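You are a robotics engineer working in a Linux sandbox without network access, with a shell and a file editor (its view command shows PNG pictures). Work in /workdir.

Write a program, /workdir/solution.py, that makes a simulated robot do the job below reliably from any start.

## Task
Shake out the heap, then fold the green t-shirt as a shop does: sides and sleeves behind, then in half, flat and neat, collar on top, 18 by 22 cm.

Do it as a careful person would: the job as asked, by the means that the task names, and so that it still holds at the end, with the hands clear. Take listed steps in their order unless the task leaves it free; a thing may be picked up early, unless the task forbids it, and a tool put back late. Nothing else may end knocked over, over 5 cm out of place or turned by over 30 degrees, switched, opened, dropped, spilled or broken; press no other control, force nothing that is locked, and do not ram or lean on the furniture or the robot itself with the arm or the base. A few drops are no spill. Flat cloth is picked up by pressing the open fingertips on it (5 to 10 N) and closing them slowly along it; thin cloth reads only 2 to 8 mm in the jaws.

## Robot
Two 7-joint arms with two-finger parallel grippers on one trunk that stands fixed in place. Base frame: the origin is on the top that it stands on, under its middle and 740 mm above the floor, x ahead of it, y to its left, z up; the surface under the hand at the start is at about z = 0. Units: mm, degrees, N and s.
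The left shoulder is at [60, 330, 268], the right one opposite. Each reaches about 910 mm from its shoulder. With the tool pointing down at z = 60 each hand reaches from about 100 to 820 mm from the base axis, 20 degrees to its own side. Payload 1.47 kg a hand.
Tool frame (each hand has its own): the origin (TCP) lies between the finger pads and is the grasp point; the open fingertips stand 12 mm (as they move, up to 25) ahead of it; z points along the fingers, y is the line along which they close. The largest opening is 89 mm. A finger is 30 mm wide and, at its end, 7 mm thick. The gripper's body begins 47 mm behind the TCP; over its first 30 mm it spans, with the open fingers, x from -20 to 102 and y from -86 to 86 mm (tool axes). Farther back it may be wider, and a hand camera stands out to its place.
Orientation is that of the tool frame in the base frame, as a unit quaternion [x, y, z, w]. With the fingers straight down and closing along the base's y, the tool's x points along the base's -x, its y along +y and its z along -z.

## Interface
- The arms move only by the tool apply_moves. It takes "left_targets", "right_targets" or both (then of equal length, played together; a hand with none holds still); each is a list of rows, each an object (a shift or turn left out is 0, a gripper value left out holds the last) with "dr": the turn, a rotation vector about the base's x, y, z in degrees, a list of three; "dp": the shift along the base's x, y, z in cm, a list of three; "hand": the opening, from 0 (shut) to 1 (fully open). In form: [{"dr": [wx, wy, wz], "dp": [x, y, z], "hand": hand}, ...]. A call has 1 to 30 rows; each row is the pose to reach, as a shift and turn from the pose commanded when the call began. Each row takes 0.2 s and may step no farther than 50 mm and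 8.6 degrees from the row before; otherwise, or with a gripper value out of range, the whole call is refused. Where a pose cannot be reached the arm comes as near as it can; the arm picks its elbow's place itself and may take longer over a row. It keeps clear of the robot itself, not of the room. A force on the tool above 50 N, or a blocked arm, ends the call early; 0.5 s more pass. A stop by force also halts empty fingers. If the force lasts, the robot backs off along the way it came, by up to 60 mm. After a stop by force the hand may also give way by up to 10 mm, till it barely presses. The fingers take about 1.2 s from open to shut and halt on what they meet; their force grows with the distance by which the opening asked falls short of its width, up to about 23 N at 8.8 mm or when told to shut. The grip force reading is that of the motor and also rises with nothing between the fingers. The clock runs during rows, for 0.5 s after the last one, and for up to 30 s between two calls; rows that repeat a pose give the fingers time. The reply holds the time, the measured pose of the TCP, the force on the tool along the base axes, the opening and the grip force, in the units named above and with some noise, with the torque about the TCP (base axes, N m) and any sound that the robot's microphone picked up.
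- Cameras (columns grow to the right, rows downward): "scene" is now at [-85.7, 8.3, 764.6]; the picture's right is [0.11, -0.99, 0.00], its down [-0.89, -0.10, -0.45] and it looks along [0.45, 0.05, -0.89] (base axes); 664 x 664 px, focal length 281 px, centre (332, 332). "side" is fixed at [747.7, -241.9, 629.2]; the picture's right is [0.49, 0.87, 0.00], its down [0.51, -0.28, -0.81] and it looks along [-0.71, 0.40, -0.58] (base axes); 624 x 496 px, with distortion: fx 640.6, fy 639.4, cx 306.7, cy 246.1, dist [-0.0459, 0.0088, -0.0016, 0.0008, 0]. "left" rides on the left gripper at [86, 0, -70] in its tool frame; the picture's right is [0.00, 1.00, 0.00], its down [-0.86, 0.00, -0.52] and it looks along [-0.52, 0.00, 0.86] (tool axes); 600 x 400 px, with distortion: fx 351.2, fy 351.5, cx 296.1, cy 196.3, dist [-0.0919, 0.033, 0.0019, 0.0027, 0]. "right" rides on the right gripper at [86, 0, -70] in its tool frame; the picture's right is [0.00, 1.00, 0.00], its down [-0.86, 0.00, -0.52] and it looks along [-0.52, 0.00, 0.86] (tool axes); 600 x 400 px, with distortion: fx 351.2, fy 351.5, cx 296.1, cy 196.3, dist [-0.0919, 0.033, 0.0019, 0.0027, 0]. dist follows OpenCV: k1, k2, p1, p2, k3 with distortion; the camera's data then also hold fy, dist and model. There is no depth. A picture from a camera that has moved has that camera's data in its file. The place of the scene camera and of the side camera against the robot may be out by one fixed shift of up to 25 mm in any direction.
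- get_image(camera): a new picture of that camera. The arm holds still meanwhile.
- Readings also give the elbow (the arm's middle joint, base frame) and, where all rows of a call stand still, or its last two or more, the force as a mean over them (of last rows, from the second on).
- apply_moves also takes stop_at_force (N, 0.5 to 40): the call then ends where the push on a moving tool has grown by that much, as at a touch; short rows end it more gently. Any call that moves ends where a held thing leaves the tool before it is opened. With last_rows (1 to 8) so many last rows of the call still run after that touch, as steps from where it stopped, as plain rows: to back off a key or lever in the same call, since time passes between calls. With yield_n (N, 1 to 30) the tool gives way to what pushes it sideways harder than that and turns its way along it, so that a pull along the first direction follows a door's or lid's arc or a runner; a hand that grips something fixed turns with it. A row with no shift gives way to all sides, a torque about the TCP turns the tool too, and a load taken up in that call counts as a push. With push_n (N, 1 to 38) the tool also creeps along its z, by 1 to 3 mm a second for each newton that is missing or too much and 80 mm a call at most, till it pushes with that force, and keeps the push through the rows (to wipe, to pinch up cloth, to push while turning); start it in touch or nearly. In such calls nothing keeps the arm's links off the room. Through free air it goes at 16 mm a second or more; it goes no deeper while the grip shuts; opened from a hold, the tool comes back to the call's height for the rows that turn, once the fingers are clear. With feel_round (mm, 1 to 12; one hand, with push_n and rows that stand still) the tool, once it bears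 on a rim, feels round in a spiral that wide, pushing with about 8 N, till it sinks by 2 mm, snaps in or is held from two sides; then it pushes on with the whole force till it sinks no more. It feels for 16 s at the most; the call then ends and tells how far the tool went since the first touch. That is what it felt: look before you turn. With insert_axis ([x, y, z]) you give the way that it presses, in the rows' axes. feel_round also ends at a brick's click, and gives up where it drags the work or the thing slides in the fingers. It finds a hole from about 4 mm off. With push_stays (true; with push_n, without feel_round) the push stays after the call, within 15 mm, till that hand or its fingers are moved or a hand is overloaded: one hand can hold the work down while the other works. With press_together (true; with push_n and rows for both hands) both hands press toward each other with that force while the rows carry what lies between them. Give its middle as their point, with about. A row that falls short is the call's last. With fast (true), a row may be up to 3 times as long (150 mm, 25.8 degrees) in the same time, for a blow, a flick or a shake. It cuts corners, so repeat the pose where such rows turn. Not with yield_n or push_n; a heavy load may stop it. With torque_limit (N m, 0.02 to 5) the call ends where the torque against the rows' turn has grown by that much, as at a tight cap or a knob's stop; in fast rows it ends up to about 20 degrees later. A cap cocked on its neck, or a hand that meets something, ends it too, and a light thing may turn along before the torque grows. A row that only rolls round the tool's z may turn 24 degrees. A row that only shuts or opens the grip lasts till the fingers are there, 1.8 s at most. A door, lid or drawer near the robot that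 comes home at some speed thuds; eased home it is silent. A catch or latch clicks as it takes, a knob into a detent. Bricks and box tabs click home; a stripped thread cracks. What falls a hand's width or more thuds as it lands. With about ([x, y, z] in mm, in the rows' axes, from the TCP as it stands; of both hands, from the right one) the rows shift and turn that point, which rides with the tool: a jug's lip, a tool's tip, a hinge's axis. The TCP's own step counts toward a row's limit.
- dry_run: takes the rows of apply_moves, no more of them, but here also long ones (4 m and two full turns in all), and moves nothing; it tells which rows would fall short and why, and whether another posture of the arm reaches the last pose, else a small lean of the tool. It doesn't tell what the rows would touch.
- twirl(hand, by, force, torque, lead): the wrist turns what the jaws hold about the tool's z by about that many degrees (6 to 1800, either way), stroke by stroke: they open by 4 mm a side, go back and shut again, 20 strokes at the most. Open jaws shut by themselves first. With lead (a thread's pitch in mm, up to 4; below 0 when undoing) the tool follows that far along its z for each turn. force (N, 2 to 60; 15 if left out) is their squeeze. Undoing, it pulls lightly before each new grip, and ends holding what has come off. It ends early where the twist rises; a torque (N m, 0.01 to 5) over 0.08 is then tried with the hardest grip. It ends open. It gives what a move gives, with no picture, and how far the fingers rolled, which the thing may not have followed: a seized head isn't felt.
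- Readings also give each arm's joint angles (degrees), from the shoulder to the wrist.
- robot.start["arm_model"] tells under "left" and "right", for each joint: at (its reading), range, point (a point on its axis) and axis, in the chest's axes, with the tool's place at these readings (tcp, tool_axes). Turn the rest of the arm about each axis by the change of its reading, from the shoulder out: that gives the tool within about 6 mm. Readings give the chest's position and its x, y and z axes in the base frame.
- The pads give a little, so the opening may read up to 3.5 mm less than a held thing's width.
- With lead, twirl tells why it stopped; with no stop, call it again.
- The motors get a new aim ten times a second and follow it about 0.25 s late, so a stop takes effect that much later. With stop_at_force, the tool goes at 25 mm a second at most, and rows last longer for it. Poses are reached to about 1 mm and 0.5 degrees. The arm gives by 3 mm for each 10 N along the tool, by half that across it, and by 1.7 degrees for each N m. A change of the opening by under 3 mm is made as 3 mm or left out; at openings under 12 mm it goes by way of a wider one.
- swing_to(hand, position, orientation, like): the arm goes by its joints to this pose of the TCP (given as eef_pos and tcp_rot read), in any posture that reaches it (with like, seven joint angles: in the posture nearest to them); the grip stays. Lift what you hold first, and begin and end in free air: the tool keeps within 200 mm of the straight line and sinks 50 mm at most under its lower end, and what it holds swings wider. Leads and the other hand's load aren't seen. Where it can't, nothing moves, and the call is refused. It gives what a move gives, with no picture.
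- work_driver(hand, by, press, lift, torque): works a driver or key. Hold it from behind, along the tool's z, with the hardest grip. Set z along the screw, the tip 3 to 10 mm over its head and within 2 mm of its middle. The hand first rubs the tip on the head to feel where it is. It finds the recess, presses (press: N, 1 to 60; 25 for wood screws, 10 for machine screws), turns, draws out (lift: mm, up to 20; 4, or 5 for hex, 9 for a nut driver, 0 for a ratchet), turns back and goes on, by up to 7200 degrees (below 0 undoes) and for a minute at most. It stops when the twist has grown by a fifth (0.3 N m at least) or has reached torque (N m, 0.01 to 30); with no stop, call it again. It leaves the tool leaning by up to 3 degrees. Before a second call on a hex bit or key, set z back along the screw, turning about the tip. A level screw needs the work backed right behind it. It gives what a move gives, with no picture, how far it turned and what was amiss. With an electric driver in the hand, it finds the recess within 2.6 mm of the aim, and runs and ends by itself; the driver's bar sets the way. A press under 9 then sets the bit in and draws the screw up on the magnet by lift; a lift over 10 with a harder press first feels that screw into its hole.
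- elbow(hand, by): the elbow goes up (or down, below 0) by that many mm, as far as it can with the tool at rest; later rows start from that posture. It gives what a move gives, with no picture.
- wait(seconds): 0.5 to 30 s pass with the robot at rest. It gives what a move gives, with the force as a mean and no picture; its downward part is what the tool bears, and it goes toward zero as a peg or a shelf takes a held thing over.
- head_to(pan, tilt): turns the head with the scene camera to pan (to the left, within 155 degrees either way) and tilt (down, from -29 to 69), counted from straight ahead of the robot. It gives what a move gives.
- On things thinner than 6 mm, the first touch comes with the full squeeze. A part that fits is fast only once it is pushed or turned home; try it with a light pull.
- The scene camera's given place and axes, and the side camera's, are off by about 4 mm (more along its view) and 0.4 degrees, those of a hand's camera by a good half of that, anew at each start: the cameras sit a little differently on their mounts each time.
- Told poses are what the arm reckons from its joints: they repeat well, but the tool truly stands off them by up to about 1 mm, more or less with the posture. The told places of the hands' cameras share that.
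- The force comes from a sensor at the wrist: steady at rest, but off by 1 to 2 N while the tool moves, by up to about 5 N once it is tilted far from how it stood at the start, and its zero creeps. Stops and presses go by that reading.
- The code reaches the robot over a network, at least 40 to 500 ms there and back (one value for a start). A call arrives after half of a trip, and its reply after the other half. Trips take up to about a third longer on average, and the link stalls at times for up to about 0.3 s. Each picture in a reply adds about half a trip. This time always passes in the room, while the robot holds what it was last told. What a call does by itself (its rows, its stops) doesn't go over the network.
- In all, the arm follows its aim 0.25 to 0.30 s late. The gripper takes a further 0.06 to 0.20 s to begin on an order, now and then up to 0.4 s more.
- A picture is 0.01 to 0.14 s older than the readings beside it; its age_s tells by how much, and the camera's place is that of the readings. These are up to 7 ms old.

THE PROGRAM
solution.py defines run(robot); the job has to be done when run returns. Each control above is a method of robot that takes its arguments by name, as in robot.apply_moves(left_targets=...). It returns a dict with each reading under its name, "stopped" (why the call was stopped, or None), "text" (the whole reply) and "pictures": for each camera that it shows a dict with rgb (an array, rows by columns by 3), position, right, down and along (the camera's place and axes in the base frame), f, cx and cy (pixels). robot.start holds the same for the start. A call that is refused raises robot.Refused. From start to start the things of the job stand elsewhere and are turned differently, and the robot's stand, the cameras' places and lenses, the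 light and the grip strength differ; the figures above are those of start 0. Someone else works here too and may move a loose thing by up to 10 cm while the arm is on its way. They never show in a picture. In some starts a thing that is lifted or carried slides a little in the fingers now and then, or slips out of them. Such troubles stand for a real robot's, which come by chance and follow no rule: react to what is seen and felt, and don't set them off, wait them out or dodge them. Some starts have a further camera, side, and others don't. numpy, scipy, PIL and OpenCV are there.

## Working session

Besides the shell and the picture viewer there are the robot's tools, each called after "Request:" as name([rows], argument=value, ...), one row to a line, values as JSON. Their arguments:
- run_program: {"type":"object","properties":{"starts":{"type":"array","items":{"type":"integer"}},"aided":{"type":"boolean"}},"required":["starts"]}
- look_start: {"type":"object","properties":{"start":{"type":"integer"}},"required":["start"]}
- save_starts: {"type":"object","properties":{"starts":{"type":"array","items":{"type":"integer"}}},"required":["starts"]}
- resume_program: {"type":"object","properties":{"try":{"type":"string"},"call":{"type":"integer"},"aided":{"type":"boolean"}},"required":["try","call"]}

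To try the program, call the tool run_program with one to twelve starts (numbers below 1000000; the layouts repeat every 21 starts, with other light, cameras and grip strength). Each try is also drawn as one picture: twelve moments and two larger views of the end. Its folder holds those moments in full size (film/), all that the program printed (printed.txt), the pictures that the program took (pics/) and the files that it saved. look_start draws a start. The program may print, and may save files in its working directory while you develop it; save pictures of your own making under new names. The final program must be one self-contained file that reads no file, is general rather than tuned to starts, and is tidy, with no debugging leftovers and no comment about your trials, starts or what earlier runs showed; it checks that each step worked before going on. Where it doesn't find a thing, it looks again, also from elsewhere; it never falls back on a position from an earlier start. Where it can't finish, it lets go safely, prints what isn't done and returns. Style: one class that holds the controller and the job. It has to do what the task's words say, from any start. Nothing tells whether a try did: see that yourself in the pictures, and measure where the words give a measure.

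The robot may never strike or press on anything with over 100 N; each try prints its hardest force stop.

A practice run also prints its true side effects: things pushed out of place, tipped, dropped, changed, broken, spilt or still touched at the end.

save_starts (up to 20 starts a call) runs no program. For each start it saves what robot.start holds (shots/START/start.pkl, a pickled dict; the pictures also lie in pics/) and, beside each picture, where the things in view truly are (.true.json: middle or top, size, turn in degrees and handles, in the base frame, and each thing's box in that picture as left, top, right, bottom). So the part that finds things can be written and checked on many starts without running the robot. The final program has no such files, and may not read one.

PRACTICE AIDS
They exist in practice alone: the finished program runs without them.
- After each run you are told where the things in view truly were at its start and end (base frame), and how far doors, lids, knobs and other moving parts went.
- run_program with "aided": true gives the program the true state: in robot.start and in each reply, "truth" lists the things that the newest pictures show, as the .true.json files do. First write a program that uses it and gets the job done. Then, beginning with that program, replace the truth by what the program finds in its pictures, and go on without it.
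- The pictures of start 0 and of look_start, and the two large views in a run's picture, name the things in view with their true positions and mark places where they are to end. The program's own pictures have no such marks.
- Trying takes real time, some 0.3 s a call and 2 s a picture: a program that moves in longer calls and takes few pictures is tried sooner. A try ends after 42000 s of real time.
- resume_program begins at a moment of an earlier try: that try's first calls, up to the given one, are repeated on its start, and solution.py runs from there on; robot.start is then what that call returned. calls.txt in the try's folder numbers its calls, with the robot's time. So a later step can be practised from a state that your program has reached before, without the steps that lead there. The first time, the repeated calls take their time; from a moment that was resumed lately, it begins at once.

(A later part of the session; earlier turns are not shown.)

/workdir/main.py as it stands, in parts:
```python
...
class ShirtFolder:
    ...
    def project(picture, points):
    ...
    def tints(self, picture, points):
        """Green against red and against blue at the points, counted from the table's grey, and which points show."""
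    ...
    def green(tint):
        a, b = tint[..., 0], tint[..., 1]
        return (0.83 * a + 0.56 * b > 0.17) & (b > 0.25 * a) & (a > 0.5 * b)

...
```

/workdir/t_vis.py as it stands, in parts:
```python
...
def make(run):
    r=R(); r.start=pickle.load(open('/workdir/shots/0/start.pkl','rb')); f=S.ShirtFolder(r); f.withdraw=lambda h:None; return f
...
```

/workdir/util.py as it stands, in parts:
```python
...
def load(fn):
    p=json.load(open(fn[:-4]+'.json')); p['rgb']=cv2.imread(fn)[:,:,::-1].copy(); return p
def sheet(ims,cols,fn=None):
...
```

```bash
cd /workdir && cat dev.py && cat fakebot.py && cat t_vis.py && cat util.py lg.py
```

```text
import os, time
class Dev(ShirtFolder):
    ATTEMPTS, LEAN, RISE, HRISE = 2, 20.0, 0.6, 0.6
    truth = None
    def log(self, *a):
        with open("log.txt", "a") as f:
            print(*a, file=f)
    def call(self, name, **arguments):
        t = time.time(); s = super().call(name, **arguments)
        import sys
        who = [f for f in (sys._getframe(k).f_code.co_name for k in range(1, 5)) if f not in ("move", "travel", "swing")][0]
        extra = [l for l in s["text"].split("\n") if not l.startswith(("left_", "right_", "time", "chest", "head", "stop")) and "allow a turn" not in l]
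        self.log("%-14s %s real %.0f t %.1f %s %s" % (who, name[:5], time.time() - t, s["time_s"], (s["stopped"] or "")[:110], extra or ""),
                 *["%s %s F%s w%.1f el%s" % (h[0], self.measured(h)[:6].round().astype(int).tolist(), s[h + "_contact_force"], s[h + "_gripper_width"],
                                             np.round(s[h + "_elbow"]).astype(int).tolist()) for h in HANDS])
        return s
    def picture(self, camera):
        reply = self.robot.get_image(camera=camera)
        t = (reply.get("truth") or [None])[0]
        if t:
            self.truth = t
            self.log("   truth", camera, np.array(t["own_corners"]).astype(int).tolist(), t["neck"], t["lies_open"], t["top_z"])
        return reply["pictures"][camera]
    def note(self):
        self.picture("side" if "side" in self.robot.start["pictures"] else "scene")
    def hanging(self, hands):
        out = super().hanging(hands); self.log("   hanging depth", out[1].max(), "at", out[0][np.argmax(out[1])], "print", out[2]); return out
    def find_hem(self):
        out = super().find_hem(); self.log("   hem", out); return out
    def pinch(self, grips, *a, **k):
        self.log("   pinch", {h: p.round().tolist() for h, p in grips.items()}); return super().pinch(grips, *a, **k)
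    def hand_to_move(self, span, places, depths, older):
        C = np.array(self.truth["own_corners"], float)
        held = {h: set(np.flatnonzero(np.linalg.norm(C - self.aim[h][:3], axis=1) < 75).tolist()) for h in HANDS}
        low = int(np.argmin(C[:, 2])); self.log("   held", held, "low", low, "span", round(span))
        if sorted(map(tuple, held.values())) == [(0,), (1,)]: return None
        for h in HANDS:
            if held[h] == {low ^ 1}: return OTHER[h]
        for h in HANDS:
            if len(held[h]) != 1 and len(held[OTHER[h]]) == 1: return h
        return older

def run(robot):
    n = int(os.getcwd().split("start")[-1]); f = Dev(robot)
    f.LEAN, f.RISE, f.HRISE = {0: (20, .6, .6), 3: (20, .6, .8), 15: (20, .85, .45), 12: (5, .6, .6), 14: (20, .85, .8), 9: (30, .4, .3)}.get(n, (20, .6, .6))
    try:
        f.run()
    finally:
        f.note(); print("table end", f.table_end)
"""Kinematic stand-in for the robot: checks row limits and plays min-norm IK."""
import pickle,numpy as np,copy,os,sys
from scipy.spatial.transform import Rotation
import core
class Fake:
    class Refused(Exception): pass
    def __init__(s,n,truth=None):
        s.start=pickle.load(open(f'/workdir/shots/{n}/start.pkl','rb')); s.start['truth']=[truth or {}]
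        s.c=core.Core(s); s.q={h:s.c.joints(h) for h in core.HANDS}; s.t=0; s.w={h:89. for h in core.HANDS}
        s.cmd={h:(np.array(s.start[h+'_eef_pos']),Rotation.from_quat(s.start[h+'_tcp_rot'])) for h in core.HANDS}
    def reply(s,note=''):
        r=dict(s.start); r['time_s']=s.t; r['stopped']=None; r['text']=note or 'time'; r['truth']=None
        for h in core.HANDS:
            t,R,p,a=s.c.forward(h,s.q[h][None]); r[h+'_eef_pos']=t[0].tolist(); r[h+'_tcp_rot']=Rotation.from_matrix(R[0]).as_quat().tolist()
            r[h+'_joint angles']=s.q[h].tolist(); r[h+'_elbow']=p[0,3].tolist(); r[h+'_gripper_width']=max(s.w[h],4.); r[h+'_contact_force']=[0,0,0]
        return r
    def ik(s,h,q,tcp,turn):
        f=s.c.frame; s.c.frame=lambda p:(tcp,turn); q,m=s.c.solve(h,q[None],None,rounds=5); s.c.frame=f; return q[0],m[0]
    def apply_moves(s,left_targets=None,right_targets=None,fast=False,**k):
        import opt
        T={h:t for h,t in (('left',left_targets),('right',right_targets)) if t}; n=len(next(iter(T.values()))); assert n<=30 and all(len(t)==n for t in T.values())
        base=dict(s.cmd); worst=dict(miss=0,room=99,arms=999)
        for i in range(n):
            for h,t in T.items():
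                tcp=base[h][0]+10*np.array(t[i]['dp']); turn=Rotation.from_rotvec(t[i]['dr'],degrees=True)*base[h][1]
                d=np.linalg.norm(tcp-s.cmd[h][0]); a=np.degrees((turn*s.cmd[h][1].inv()).magnitude()); m=3 if fast else 1
                if d>50*m or a>8.6*m: raise s.Refused(f'row {i} {h} {d} {a}')
                s.cmd[h]=(tcp,turn); s.q[h],miss=s.ik(h,s.q[h],tcp,turn); s.w[h]=t[i]['hand']*89
                worst['miss']=max(worst['miss'],miss); worst['room']=min(worst['room'],s.c.room(h,s.q[h][None])[0])
            B=[opt.balls(h,s.q[h][None]) for h in core.HANDS]; worst['arms']=min(worst['arms'],opt.gap((B[0][0][0],B[0][1]),(B[1][0][0],B[1][1])))
        s.t+=0.2*n+0.7
        return s.reply('' if worst['miss']<1 and worst['room']>0 and worst['arms']>15 else 'WARN '+str({k:round(float(v)) for k,v in worst.items()}))
    def swing_to(s,hand,position,orientation,like):
        s.cmd[hand]=(np.array(position),Rotation.from_quat(orientation)); s.q[hand],m=s.ik(hand,np.array(like),*s.cmd[hand]); s.t+=2; return s.reply()
    def get_image(s,camera):
        r=s.reply(); r['pictures']={camera:s.start['pictures'][camera]}; return r
import sys,pickle,time
from util import *
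import solution as S
class R: pass
def make(run):
    r=R(); r.start=pickle.load(open('/workdir/shots/0/start.pkl','rb')); f=S.ShirtFolder(r); f.withdraw=lambda h:None; return f
def aim_from(p):
    # hand pose from a hand camera's data
    al,dn,rt=map(np.array,(p['along'],p['down'],p['right'])); z=0.856*al-0.517*dn; x=-0.517*al-0.856*dn
    tcp=np.array(p['position'])-86*x+70*z; return S.pose((tcp+24.5*z)[:2],(tcp+24.5*z)[2],S.heading(x))
def survey(f,files):
    pics={os.path.basename(k)[4:-4]:load(k) for k in files}
    f.picture=lambda c:pics[c]
    for h in pics: f.aim[h]=aim_from(pics[h])
    f.survey(list(pics)); return pics
def px(p,res=1.5): return (int((400-p[1])/res),int((560-p[0])/res))
def draw(f,pic,res=1.5):
    im=top(pic,0,560,-400,400,res=res,z=3,grid=False)
    cv2.polylines(im,[np.array([px(p) for p in f.rim()])],True,(0,255,255),1)
    for t,u,s in f.tips():
        cv2.arrowedLine(im,px(t),px(t+25*u),(0,0,255),1); cv2.putText(im,'%.2f'%s,px(t-12*u),0,0.4,(255,0,0),1)
    h=f.find_hem()
    if h: cv2.line(im,px(h[0]),px(h[1]),(255,0,255),2)
    cv2.line(im,px((f.table_end,400)),px((f.table_end,-400)),(255,255,0),1)
    return im
if __name__=='__main__':
    ims=[]
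    for run in ('006_start0','006_start1','006_start7','006_start8','006_start13','006_start14'):
        f=make(run); t=time.time()
        L=sorted(glob.glob(f'runs/{run}/pics/*_left.png')); Rr=sorted(glob.glob(f'runs/{run}/pics/*_right.png'))
        p=survey(f,[L[1],Rr[1]]); t=time.time()-t; ims.append(label(draw(f,p['left']),run+' %.2f'%t))
        p=survey(f,[Rr[2]]); ims.append(draw(f,p['right']))
        k=sorted(glob.glob(f'runs/{run}/pics/*_scene.png'))[-2]; f.picture=lambda c:load(k)
        f.aim={'left':S.pose((380,220),450),'right':S.pose((380,-220),450)}; y,d,pa=f.hanging(S.HANDS); print(run,f.table_end,d.max(),y[d.argmax()],pa)
    sheet(ims,4,'v/a.png')
import numpy as np, cv2, json, pickle, glob, os
def project(p,P):
    P=np.asarray(P,float); d=P-np.asarray(p['position'])
    x=d@np.asarray(p['right']); y=d@np.asarray(p['down']); z=d@np.asarray(p['along'])
    ok=z>1; z=np.where(ok,z,1)
    x=x/z;y=y/z
    if p.get('dist') is not None:
        k1,k2,p1,p2,k3=p['dist']; r2=x*x+y*y; ok=ok&(r2<1.8)
        s=1+k1*r2+k2*r2*r2+k3*r2**3
        x,y=x*s+2*p1*x*y+p2*(r2+2*x*x), y*s+p1*(r2+2*y*y)+2*p2*x*y
    u=p['f']*x+p['cx']; v=p.get('fy',p['f'])*y+p['cy']
    return np.stack([np.where(ok,u,-1),np.where(ok,v,-1)],-1)
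def top(p,x0=-400,x1=800,y0=-700,y1=700,res=2.,z=0,grid=True):
    xs=np.arange(x1,x0,-res); ys=np.arange(y1,y0,-res)
    X,Y=np.meshgrid(xs,ys,indexing='ij')
    uv=project(p,np.stack([X,Y,np.full_like(X,z)],-1)).astype(np.float32)
    im=cv2.remap(np.ascontiguousarray(p['rgb'][:,:,::-1]),uv[...,0],uv[...,1],cv2.INTER_CUBIC)
    if grid:
        for x in range(int(np.ceil(x0/100))*100,int(x1)+1,100):
            for y in range(int(np.ceil(y0/100))*100,int(y1)+1,100):
                cv2.drawMarker(im,(int((y1-y)/res),int((x1-x)/res)),(0,0,255) if (x==0 or y==0) else (0,255,255),cv2.MARKER_CROSS,5,1)
    return im
def load(fn):
    p=json.load(open(fn[:-4]+'.json')); p['rgb']=cv2.imread(fn)[:,:,::-1].copy(); return p
def sheet(ims,cols,fn=None):
    h=max(i.shape[0] for i in ims); w=max(i.shape[1] for i in ims)
    rows=(len(ims)+cols-1)//cols
    S=np.zeros((rows*h,cols*w,3),np.uint8)
    for k,i in enumerate(ims):
        if i.ndim==2: i=cv2.cvtColor(i,cv2.COLOR_GRAY2BGR)
        S[k//cols*h:k//cols*h+i.shape[0],k%cols*w:k%cols*w+i.shape[1]]=i
    if fn: cv2.imwrite(fn,S)
    return S
def label(im,t):
    im=np.ascontiguousarray(im)
    cv2.putText(im,str(t),(5,18),0,0.55,(0,0,0),3); cv2.putText(im,str(t),(5,18),0,0.55,(0,255,255),1); return im
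import sys,re
for l in open(sys.argv[1]):
    l=re.sub(r'"(left|right) joints allow[^"]*",? ?','',l); l=re.sub(r"'stopped[^']*',? ?",'',l); l=l.replace('; the commanded pose is now the measured one','').replace('[]','').replace('apply_moves','mv').replace(', ',',')
    if len(sys.argv)<3: l=re.sub(r' el\[[^]]*\]','',l)
    print(l.rstrip()[:300])
```

```bash
cd /workdir && sed -n 305,512p main.py
```

```text
        up = {}
        for hand in hands:
            p, home = self.aim[hand], self.look_pose(hand)
            up[hand] = changed(p + 0.3 * (home - p), x=max(p[0], 0.6 * p[0] + 0.4 * home[0]), z=max(p[2], 170.0), gap=p[6])
        self.travel([up, {hand: self.look_pose(hand) for hand in hands}])

    # ------------------------------------------------------------ gripping

    def grip_pose(self, hand, xy, closing, like=None):
        """A pose on the table whose fingers close along the given way, with a yaw near like."""
        like = -40.0 * SIDE[hand] if like is None else like
        yaw = like + (heading(closing) - like) % 180.0 - 90.0
        out, tilt = xy - self.arm[hand]["points"][0, :2], toward(yaw)
        lean = np.clip((236.0 - np.linalg.norm(out)) / (4.5 * max(abs(tilt @ unit(out)), 0.1)), 0.0, 20.0)
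        return pose(xy, 0.0, yaw, lean * tilt * np.sign(tilt @ out), PINCH_GAP)

    def pinch(self, grips, then=(), hover=40.0, high=None):
        """Presses the open fingertips on the cloth and closes them along it."""
        down = {hand: changed(p, z=p[2] + 2.0 + 0.26 * np.linalg.norm(p[4:6])) for hand, p in grips.items()}
        above = {hand: changed(p, z=hover) for hand, p in grips.items()}
        high = high or {hand: changed(p, z=hover + 110.0, x=max(p[0], 0.5 * p[0] + 170.0)) for hand, p in grips.items()}
        self.travel([high, above], then=[down] + list(then))
        self.prepare([down] + list(then))
        free = {hand: self.force(hand)[2] for hand in grips}
        self.move([down], speed=22.0, rest=1)
        pressed = {hand: changed(p, z=p[2] - np.clip(0.3 * (5.0 - self.force(hand)[2] + free[hand]), -5.0, 2.5)) for hand, p in down.items()}
        self.move([{hand: changed(p, z=p[2] + 0.15 * k, gap=p[6] * max(1.0 - k / 3.0, 0.0)) for hand, p in pressed.items()} for k in range(7)])
        self.confirm(grips)

    def confirm(self, hands):
        for hand in hands:
            if not self.holds(hand):
                raise Trouble("the %s hand holds no cloth" % hand)

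    def release(self, away):
        """Opens the hands and draws each out of the cloth by its shift."""
        opened = {hand: changed(self.aim[hand], gap=46.0) for hand in away}
        steps = [{hand: changed(p, z=p[2] + 0.3 * k) for hand, p in opened.items()} for k in range(1, 5)]
        for share, rise in ((0.5, 14.0), (1.0, 42.0)):
            steps.append({hand: self.eased(hand, changed(p, xy=p[:2] + share * np.array(away[hand]), z=p[2] + rise)) for hand, p in opened.items()})
        self.move(steps)

    def put_down(self):
        """Lays whatever is held on the table and takes both hands away."""
        holding = [hand for hand in HANDS if self.holds(hand)]
        if holding:
            middle = np.mean([self.aim[hand][:2] for hand in holding], axis=0)
            over = {hand: changed(self.aim[hand], xy=(300.0, 0.0) + self.aim[hand][:2] - middle, lean=(0, 0)) for hand in holding}
            empty = [hand for hand in HANDS if hand not in holding]
            if empty and self.aim[empty[0]][2] < 100.0:
                self.release({empty[0]: (0.0, 0.0)})
            if empty:
                self.withdraw(empty)
                self.travel([{empty[0]: changed(self.aim[empty[0]], y=290.0 * SIDE[empty[0]])}])
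            self.travel([over, {hand: changed(p, z=60.0) for hand, p in over.items()}], speed=60.0)
        self.release({hand: (0.0, 0.0) for hand in HANDS})
        self.withdraw(HANDS)

    # ------------------------------------------------------------ vision

    def picture(self, camera):
        return self.robot.get_image(camera=camera)["pictures"][camera]

    @staticmethod
    def project(picture, points):
        d = points - np.asarray(picture["position"])
        depth = d @ np.asarray(picture["along"])
        ahead = depth > 1.0
        depth = np.where(ahead, depth, 1.0)
        x, y = d @ np.asarray(picture["right"]) / depth, d @ np.asarray(picture["down"]) / depth
        if picture.get("dist") is not None:
            k1, k2, p1, p2, k3 = picture["dist"]
            r2 = x * x + y * y
            ahead &= r2 < 2.5
            s = 1 + r2 * (k1 + r2 * (k2 + r2 * k3))
            x, y = x * s + 2 * p1 * x * y + p2 * (r2 + 2 * x * x), y * s + p1 * (r2 + 2 * y * y) + 2 * p2 * x * y
        u, v = picture["f"] * x + picture["cx"], picture.get("fy", picture["f"]) * y + picture["cy"]
        return np.where(ahead, u, -9.0).astype(np.float32), np.where(ahead, v, -9.0).astype(np.float32)

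    def tints(self, picture, points):
        """Green against red and against blue at the points, counted from the table's grey, and which points show."""
        light = np.log(cv2.GaussianBlur(picture["rgb"].astype(np.float32), (0, 0), 0.7) + 8.0)
        tint = np.dstack([light[..., 1] - light[..., 0], light[..., 1] - light[..., 2]])
        height, width = tint.shape[:2]

        def sample(places):
            u, v = self.project(picture, places)
            return cv2.remap(tint, u, v, cv2.INTER_LINEAR), (u > 1) & (v > 1) & (u < width - 2) & (v < height - 2)

        table, shown = sample(np.dstack(np.meshgrid(np.arange(100.0, 400.0, 8.0), np.arange(-380.0, 380.0, 8.0), [0.0])))
        grey = shown & (np.abs(table).max(axis=2) < 0.14)
        values, shown = sample(points)
        return values - (np.median(table[grey], axis=0) if grey.sum() > 50 else 0.0), shown

    @staticmethod
    def green(tint):
        a, b = tint[..., 0], tint[..., 1]
        return (0.83 * a + 0.56 * b > 0.17) & (b > 0.25 * a) & (a > 0.5 * b)

    @staticmethod
    def largest(mask):
        labels, n = ndimage.label(ndimage.binary_opening(mask))
        return labels == 1 + np.argmax(np.bincount(labels.ravel(), minlength=2)[1:])

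    def survey(self, hands=HANDS):
        """Maps the cloth on the table from above with the cameras of these hands."""
        self.withdraw(hands)
        grid = np.dstack([self.X, self.Y, np.full_like(self.X, 3.0)])
        cloth, self.seen = np.ones(self.X.shape, bool), np.zeros(self.X.shape, bool)
        bare = np.zeros(self.X.shape, bool)
        for hand in hands:
            picture = self.picture(hand)
            tint, shown = self.tints(picture, grid)
            place, turn = tool_frame(self.aim[hand])
            fingers = [(x, s * y, z) for x, y, z in ((18, 13, 28), (20, 40, -20), (20, 60, -45)) for s in (-1, 1)]
            hidden = np.zeros(picture["rgb"].shape[:2], np.uint8)
            rim = np.c_[self.project(picture, place + turn.apply(fingers))]
            cv2.fillConvexPoly(hidden, cv2.convexHull(rim.astype(np.int32)), 1)
            shown &= cv2.remap(hidden, *self.project(picture, grid), cv2.INTER_NEAREST) == 0
            cloth &= self.green(tint) | ~shown
            bare |= shown & (np.abs(tint).max(axis=2) < 0.2)
            self.seen |= shown
        cloth &= self.seen
        if self.table_end is None:
            beyond = ((bare | cloth)[:, np.abs(self.Y[0]) < 350.0].mean(axis=1) < 0.4) & (self.X[:, 0] > 300.0)
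            self.table_end = self.X[np.argmax(beyond), 0]
        self.seen &= self.X < self.table_end - 2.0
        dotted = cv2.morphologyEx((cloth & self.seen).astype(np.uint8), cv2.MORPH_CLOSE, cv2.getStructuringElement(cv2.MORPH_ELLIPSE, (7, 7)))
        self.cloth = ndimage.binary_fill_holes(self.largest(dotted > 0))
        self.print_area = CELL ** 2 * (self.cloth & ~cloth).sum()
        if self.cloth.sum() * CELL ** 2 < 4000.0:
            raise Trouble("the shirt is not in sight")

    def cloth_points(self):
        return np.c_[self.X[self.cloth], self.Y[self.cloth]]

    def rim(self):
        """The cloth's outline as a ring of points."""
        ring = max(cv2.findContours(self.cloth.astype(np.uint8), cv2.RETR_EXTERNAL, cv2.CHAIN_APPROX_NONE)[0], key=len)[:, 0]
        return trace(np.c_[self.X[ring[:, 1], 0], self.Y[0, ring[:, 0]]], 3.0)

    def tips(self, radius=30.0):
        """Corners of the outline: each one's place, its way into the cloth and the share of cloth round it."""
        ring, points = self.rim(), self.cloth_points()
        size = 2 * int(radius / CELL) + 1
        disc = cv2.getStructuringElement(cv2.MORPH_ELLIPSE, (size, size)).astype(np.float32)
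        share = cv2.filter2D((self.cloth | ~self.seen).astype(np.float32), -1, disc / disc.sum())
        share = ndimage.map_coordinates(share, ((ring - (self.X[0, 0], self.Y[0, 0])) / CELL).T, order=1)
        found = np.flatnonzero((share == ndimage.minimum_filter1d(share, 21, mode="wrap")) & (share < 0.44))
        return [(ring[k], unit(points[np.linalg.norm(points - ring[k], axis=1) < 1.3 * radius].mean(axis=0) - ring[k]), share[k]) for k in found]

    def find_hem(self):
        """The two hem corners and the way from the hem into the shirt, if they lie free."""
        ring, best = self.rim(), (np.inf, None)
        tips = [tip for tip in self.tips() if tip[2] < 0.38]
        for k, (a, into_a, _) in enumerate(tips):
            for b, into_b, _ in tips[:k]:
                span, along = np.linalg.norm(b - a), unit(b - a)
                up = np.array([-along[1], along[0]])
                up *= np.sign(up @ (into_a + into_b))
                if not 1.72 * HALF_BODY < span < 2.15 * HALF_BODY:
                    continue
                edges = np.vstack([np.linspace(a + 70.0 * up, a, 6), np.linspace(a, b, 12), np.linspace(b, b + 70.0 * up, 6)])
                off = np.linalg.norm(edges[:, None] - ring[None], axis=2).min(axis=1)
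                if off.max() < 28.0 and off.mean() < min(11.0, best[0]):
                    best = (off.mean(), (a, b, up))
        return best[1]

    def hanging(self, hands):
        """The held cloth as the head sees it: how deep it hangs along the hands' line, and the area of print."""
        x, z = (np.mean([self.aim[hand][k] for hand in hands]) for k in (0, 2))
        Z, Y = np.meshgrid(np.arange(z - 30.0, -30.0, -3.0), np.arange(-360.0, 360.0, 3.0), indexing="ij")
        tint, shown = self.tints(self.picture("scene"), np.dstack([np.full_like(Z, x), Y, Z]))
        ends = [self.aim[hand][1] for hand in hands]
        green = self.green(tint) & shown & (Y > min(ends) - 130.0) & (Y < max(ends) + 130.0)
        cloth = ndimage.binary_fill_holes(self.largest(ndimage.binary_closing(green, iterations=3)))
        if cloth.sum() < 1000:
            raise Trouble("no shirt hangs from the hands")
        return Y[0], np.where(cloth, z - Z, 0.0).max(axis=0), 9.0 * (cloth & ~green).sum()

    def locate(self, outline, origin, angle):
        """Fits an outline in the shirt's axes to the cloth; gives its origin, its axes and its misfit."""
        distance = CELL * (ndimage.distance_transform_edt(~self.cloth) - ndimage.distance_transform_edt(self.cloth))
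        sure = ndimage.binary_erosion(self.seen, iterations=5)
        points = trace(outline, 8.0)

        def axes(angle):
            return np.array([toward(angle), toward(angle - 90.0)])

        def misses(fit):
            cells = ((fit[:2] + points @ axes(fit[2]) - (self.X[0, 0], self.Y[0, 0])) / CELL).T
            return ndimage.map_coordinates(distance, cells, order=1, mode="nearest") * ndimage.map_coordinates(sure, cells, order=0)

        fit = np.r_[origin, angle]
        for scale in (25.0, 5.0):
            fit = optimize.least_squares(misses, fit, loss="cauchy", f_scale=scale, diff_step=None, x_scale=(1.0, 1.0, 0.3), max_nfev=25).x
        return fit[:2], axes(fit[2]), np.abs(misses(fit))

    # ------------------------------------------------------------ shaking out

    def shake(self, hands, drop):
        up = {hand: self.aim[hand] for hand in hands}
        down = {hand: changed(p, z=p[2] - drop) for hand, p in up.items()}
        self.move([down, down, up, up] * 2, speed=140.0, rest=3)
        self.confirm(hands)

    def pair(self, middle, z, span, turn=0.0, leans=((0, 0), (0, 0)), yaws=(-90.0, 90.0)):
        """A step with the hands span apart round a middle, their line turned from the base's y."""
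```

```bash
cd /workdir && ls runs runs/006_start0 runs/006_start0/pics runs/007_start0 v | head -150; cat shots/0/pics/*scene*.true.json 2>/dev/null | head -50; ls shots/0 shots/0/pics
```

```text
runs:
002_start1
004_start0
005_start0
005_start1
005_start2
005_start21
005_start22
005_start23
005_start24
005_start3
006_start0
006_start1
006_start13
006_start14
006_start7
006_start8
007_start0
007_start12
007_start13
007_start15
007_start3
007_start8

runs/006_start0:
calls.txt
film
film.png
pics
printed.txt
solution.py

runs/006_start0/pics:
000_left.json
000_left.png
000_right.json
000_right.png
000_scene.json
000_scene.png
000_side.json
000_side.png
004_left.json
004_left.png
005_right.json
005_right.png
006_scene.json
006_scene.png
012_left.json
012_left.png
016_scene.json
016_scene.png
018_scene.json
018_scene.png
020_scene.json
020_scene.png
021_right.json
021_right.png
025_right.json
025_right.png
032_scene.json
032_scene.png
034_scene.json
034_scene.png
036_scene.json
036_scene.png
037_left.json
037_left.png
040_left.json
040_left.png
044_scene.json
044_scene.png
049_scene.json
049_scene.png
050_side.json
050_side.png
052_scene.json
052_scene.png

runs/007_start0:
calls.txt
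film
film.png
log.txt
pics
printed.txt
solution.py

v:
a.png
b.png
hang.png
s006.png
tables.png
{"time_s": 0.0, "things": [{"name": "green t-shirt", "centre": [300.0, 16.0, 28.0], "corners": [[178.0, 49.0, 8.0], [310.0, -83.0, 38.0], [401.0, -48.0, 13.0], [301.0, 128.0, 11.0]], "top_z": 73.0, "own_corners": [[365.0, 7.0, 2.0], [325.0, 90.0, 2.0], [291.0, 113.0, 1.0], [355.0, -59.0, 1.0]], "lies_open": 0.2, "neck": [199.0, 23.0, 2.0], "box": [298, 301, 370, 370]}]}shots/0:
pics
start.pkl

shots/0/pics:
000_left.json
000_left.png
000_left.true.json
000_right.json
000_right.png
000_right.true.json
000_scene.json
000_scene.png
000_scene.true.json
000_side.json
000_side.png
000_side.true.json
```

```bash
cd /workdir && sed -n 268,306p main.py; cat core.py | head -40
```

```text
    def eased(self, hand, p):
        """The pose, leaning away from the arm's own column as far as the elbow needs."""
        out = p[:2] - self.arm[hand]["points"][0, :2]
        need = np.interp(p[2], (0, 40, 100, 200, 300, 400, 480), (228, 255, 300, 340, 345, 310, 250))
        way = unit(unit(out) + (1.0, 0.0))
        lean = p[4:6].copy()
        while np.linalg.norm(out + 4.5 * lean) < need and np.linalg.norm(lean) < 38.0:
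            lean += 0.5 * way
        return changed(p, lean=lean)

    def route(self, steps, start=None):
        """The steps cut into short ones, each leaning as the elbows need."""
        last, route = dict(start or self.aim), []
        for step in steps:
            n = max(int(np.ceil(max(np.linalg.norm((p - last[hand])[:3]) / 80.0, 1e-6))) for hand, p in step.items())
            route += [{hand: self.eased(hand, p + (last[hand] - p) * (n - k) / n) for hand, p in step.items()} for k in range(1, n + 1)]
            last.update(step)
        return route

    def travel(self, steps, speed=95.0, then=(), rest=0):
        route = self.route(steps)
        self.prepare(route + list(then))
        self.move(route, speed, rest)

    @staticmethod
    def look_pose(hand):
        return pose((430.0, 170.0 * SIDE[hand]), 430.0)

    def get_ready(self):
        """Brings both arms over the table with their elbows tucked in."""
        for hand in sorted(HANDS, key=lambda h: SIDE[h] * self.aim[h][1]):
            q, _ = self.solve(hand, np.array([[-8.0, -12.0, 28.0, 95.0, 8.0, 95.0, 15.0]]), self.look_pose(hand), rounds=8)
            self.swing(hand, self.look_pose(hand), q[0])

    def withdraw(self, hands):
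        """Takes empty hands up to where they look down on the table."""
        up = {}
        for hand in hands:
import time
import cv2
import numpy as np
from scipy import ndimage
from scipy.spatial.transform import Rotation

HANDS = ("left", "right")
SIDE = {"left": 1.0, "right": -1.0}
OTHER = {"left": "right", "right": "left"}
TIP = 24.5
FULL = 89.0
GRID = (-150.0, 700.0, -500.0, 500.0, 2.0)


class Trouble(Exception):
    pass


class Core:
    def __init__(self, robot, model=None):
        self.robot = robot
        self.state = robot.start
        self.arm = {}
        chest = np.array(self.state["chest position"], float)
        for hand in HANDS:
            m = (model or self.state["arm_model"])[hand]
            axes = np.array(m["axis"], float)
            self.arm[hand] = dict(at=np.array(m["at"]), range=np.array(m["range"]), points=np.array(m["point"]) + chest,
                                  axes=axes / np.linalg.norm(axes, axis=1)[:, None], tcp=np.array(m["tcp"]) + chest,
                                  frame=np.array(m["tool_axes"]).T)
        self.aim = {hand: self.measured(hand) for hand in HANDS}
        x0, x1, y0, y1, res = GRID
        self.X, self.Y = np.meshgrid(np.arange(x1, x0, -res), np.arange(y1, y0, -res), indexing="ij")

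    # ---- poses
    @staticmethod
    def pose(xy, z, yaw=0.0, lean=(0.0, 0.0), gap=0.0):
        return np.array([xy[0], xy[1], z, yaw, lean[0], lean[1], gap], float)

    @staticmethod
```

View /workdir/v/a.png

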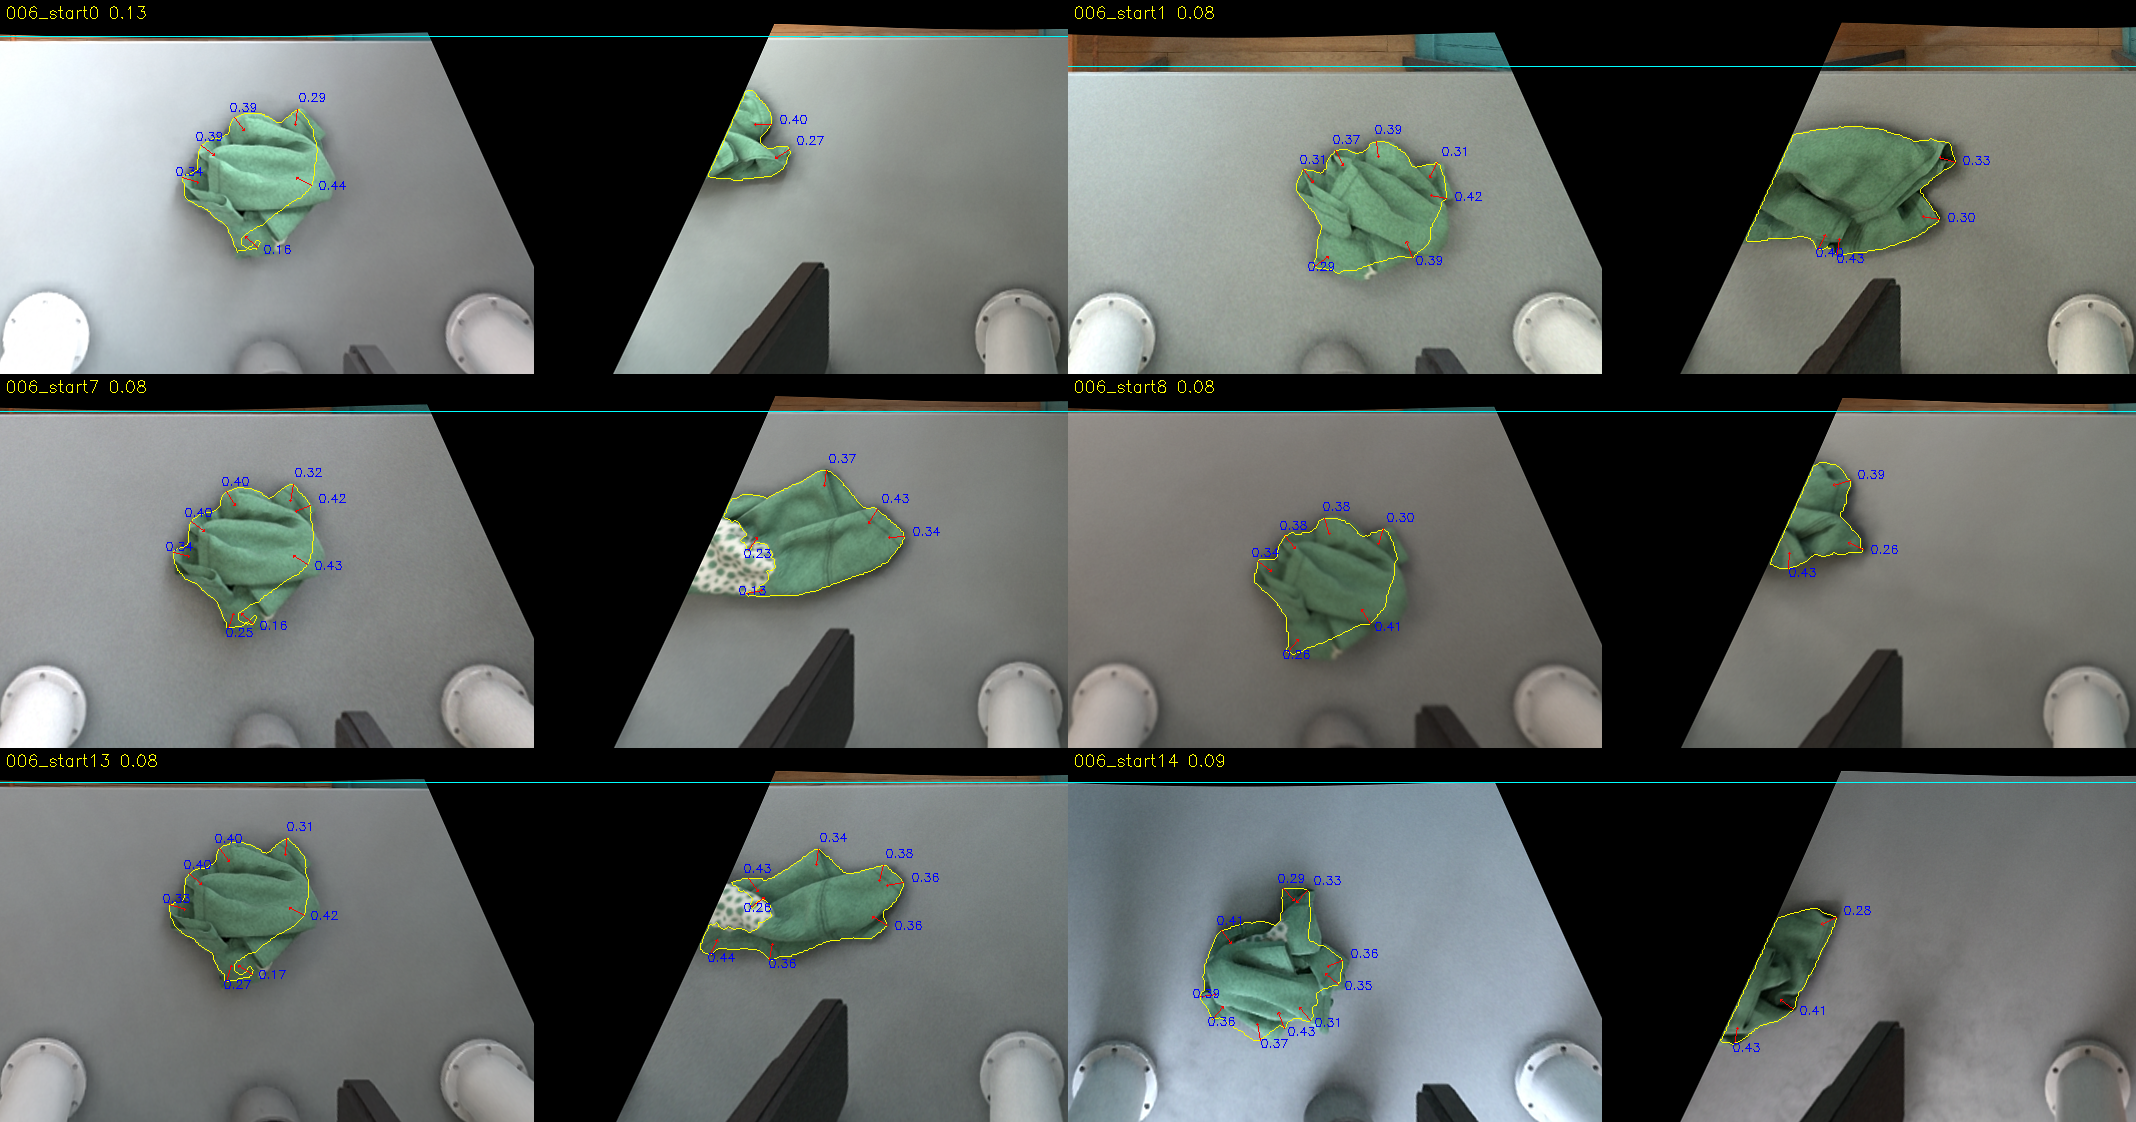

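View /workdir/runs/006_start0/film.png

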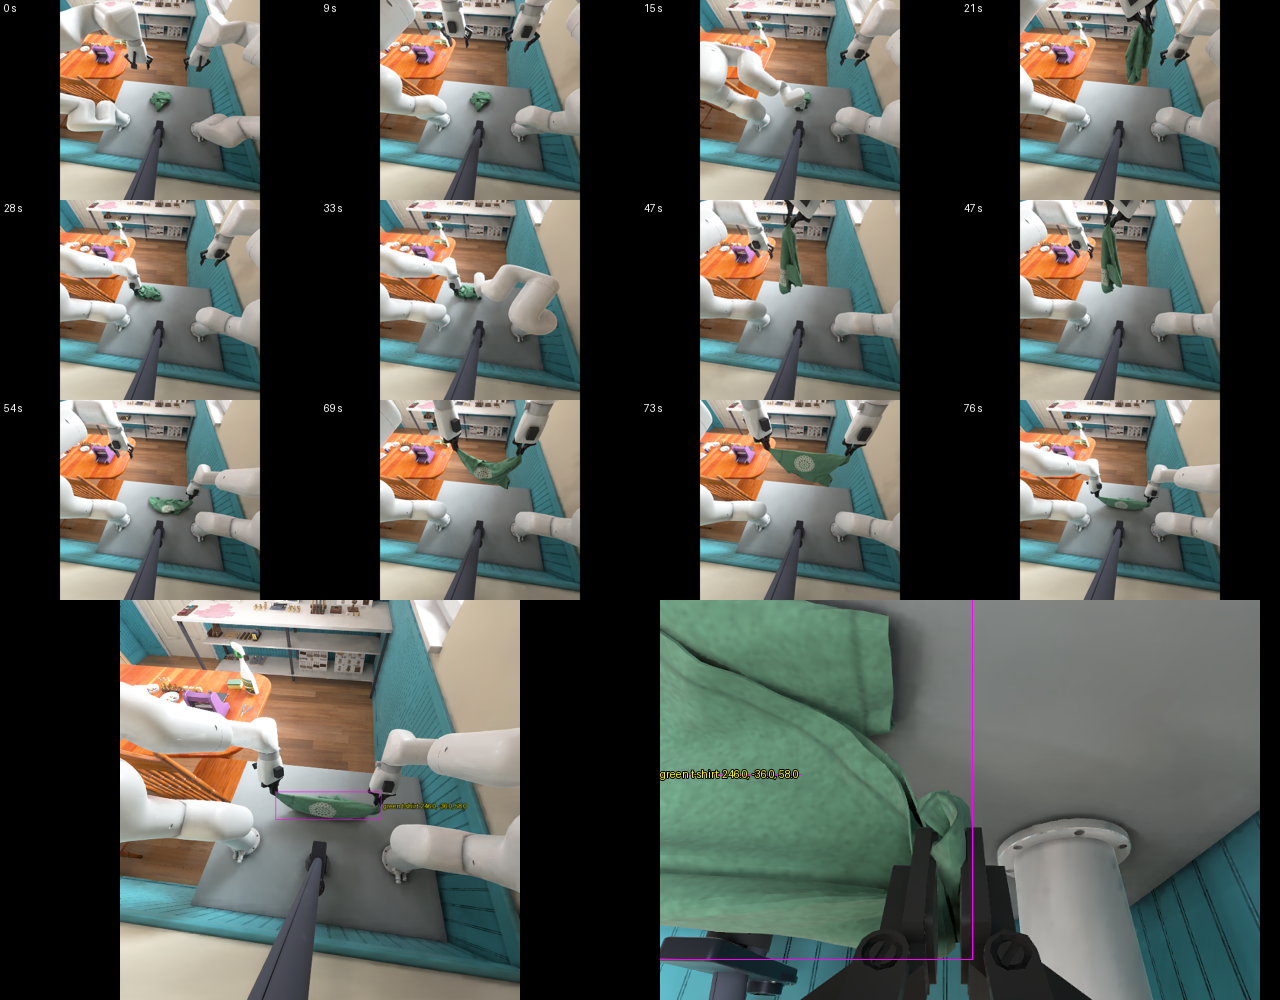

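```bash
cd /workdir && cat > t_pr.py <<'EOF'
from t_vis import *
ims=[]
for run,cam,k in (('006_start7','right',2),('006_start13','right',2),('006_start14','left',1),('006_start0','left',3),('006_start8','left',3),('006_start1','left',3)):
    f=make(run)
    fs=sorted(glob.glob(f'runs/{run}/pics/*_{cam}.png')); p=load(fs[min(k,len(fs)-1)])
    grid=np.dstack([f.X,f.Y,np.full_like(f.X,3.)])
    tint,shown=f.tints(p,grid)
    fl=lambda a:a[::-1,::-1]
    u,v=f.project(p,grid); rgb=cv2.remap(p['rgb'][:,:,::-1].copy(),u,v,cv2.INTER_LINEAR)
    ims+= [fl(rgb), fl(np.clip(128+tint[...,0]*400,0,255).astype(np.uint8)), fl(np.clip(128+tint[...,1]*400,0,255).astype(np.uint8)), fl((f.green(tint)*255).astype(np.uint8))]
sheet([np.ascontiguousarray(i[40:300]) for i in ims],4,'v/a.png')
EOF
python3 t_pr.py
```

```text
(no output)
```

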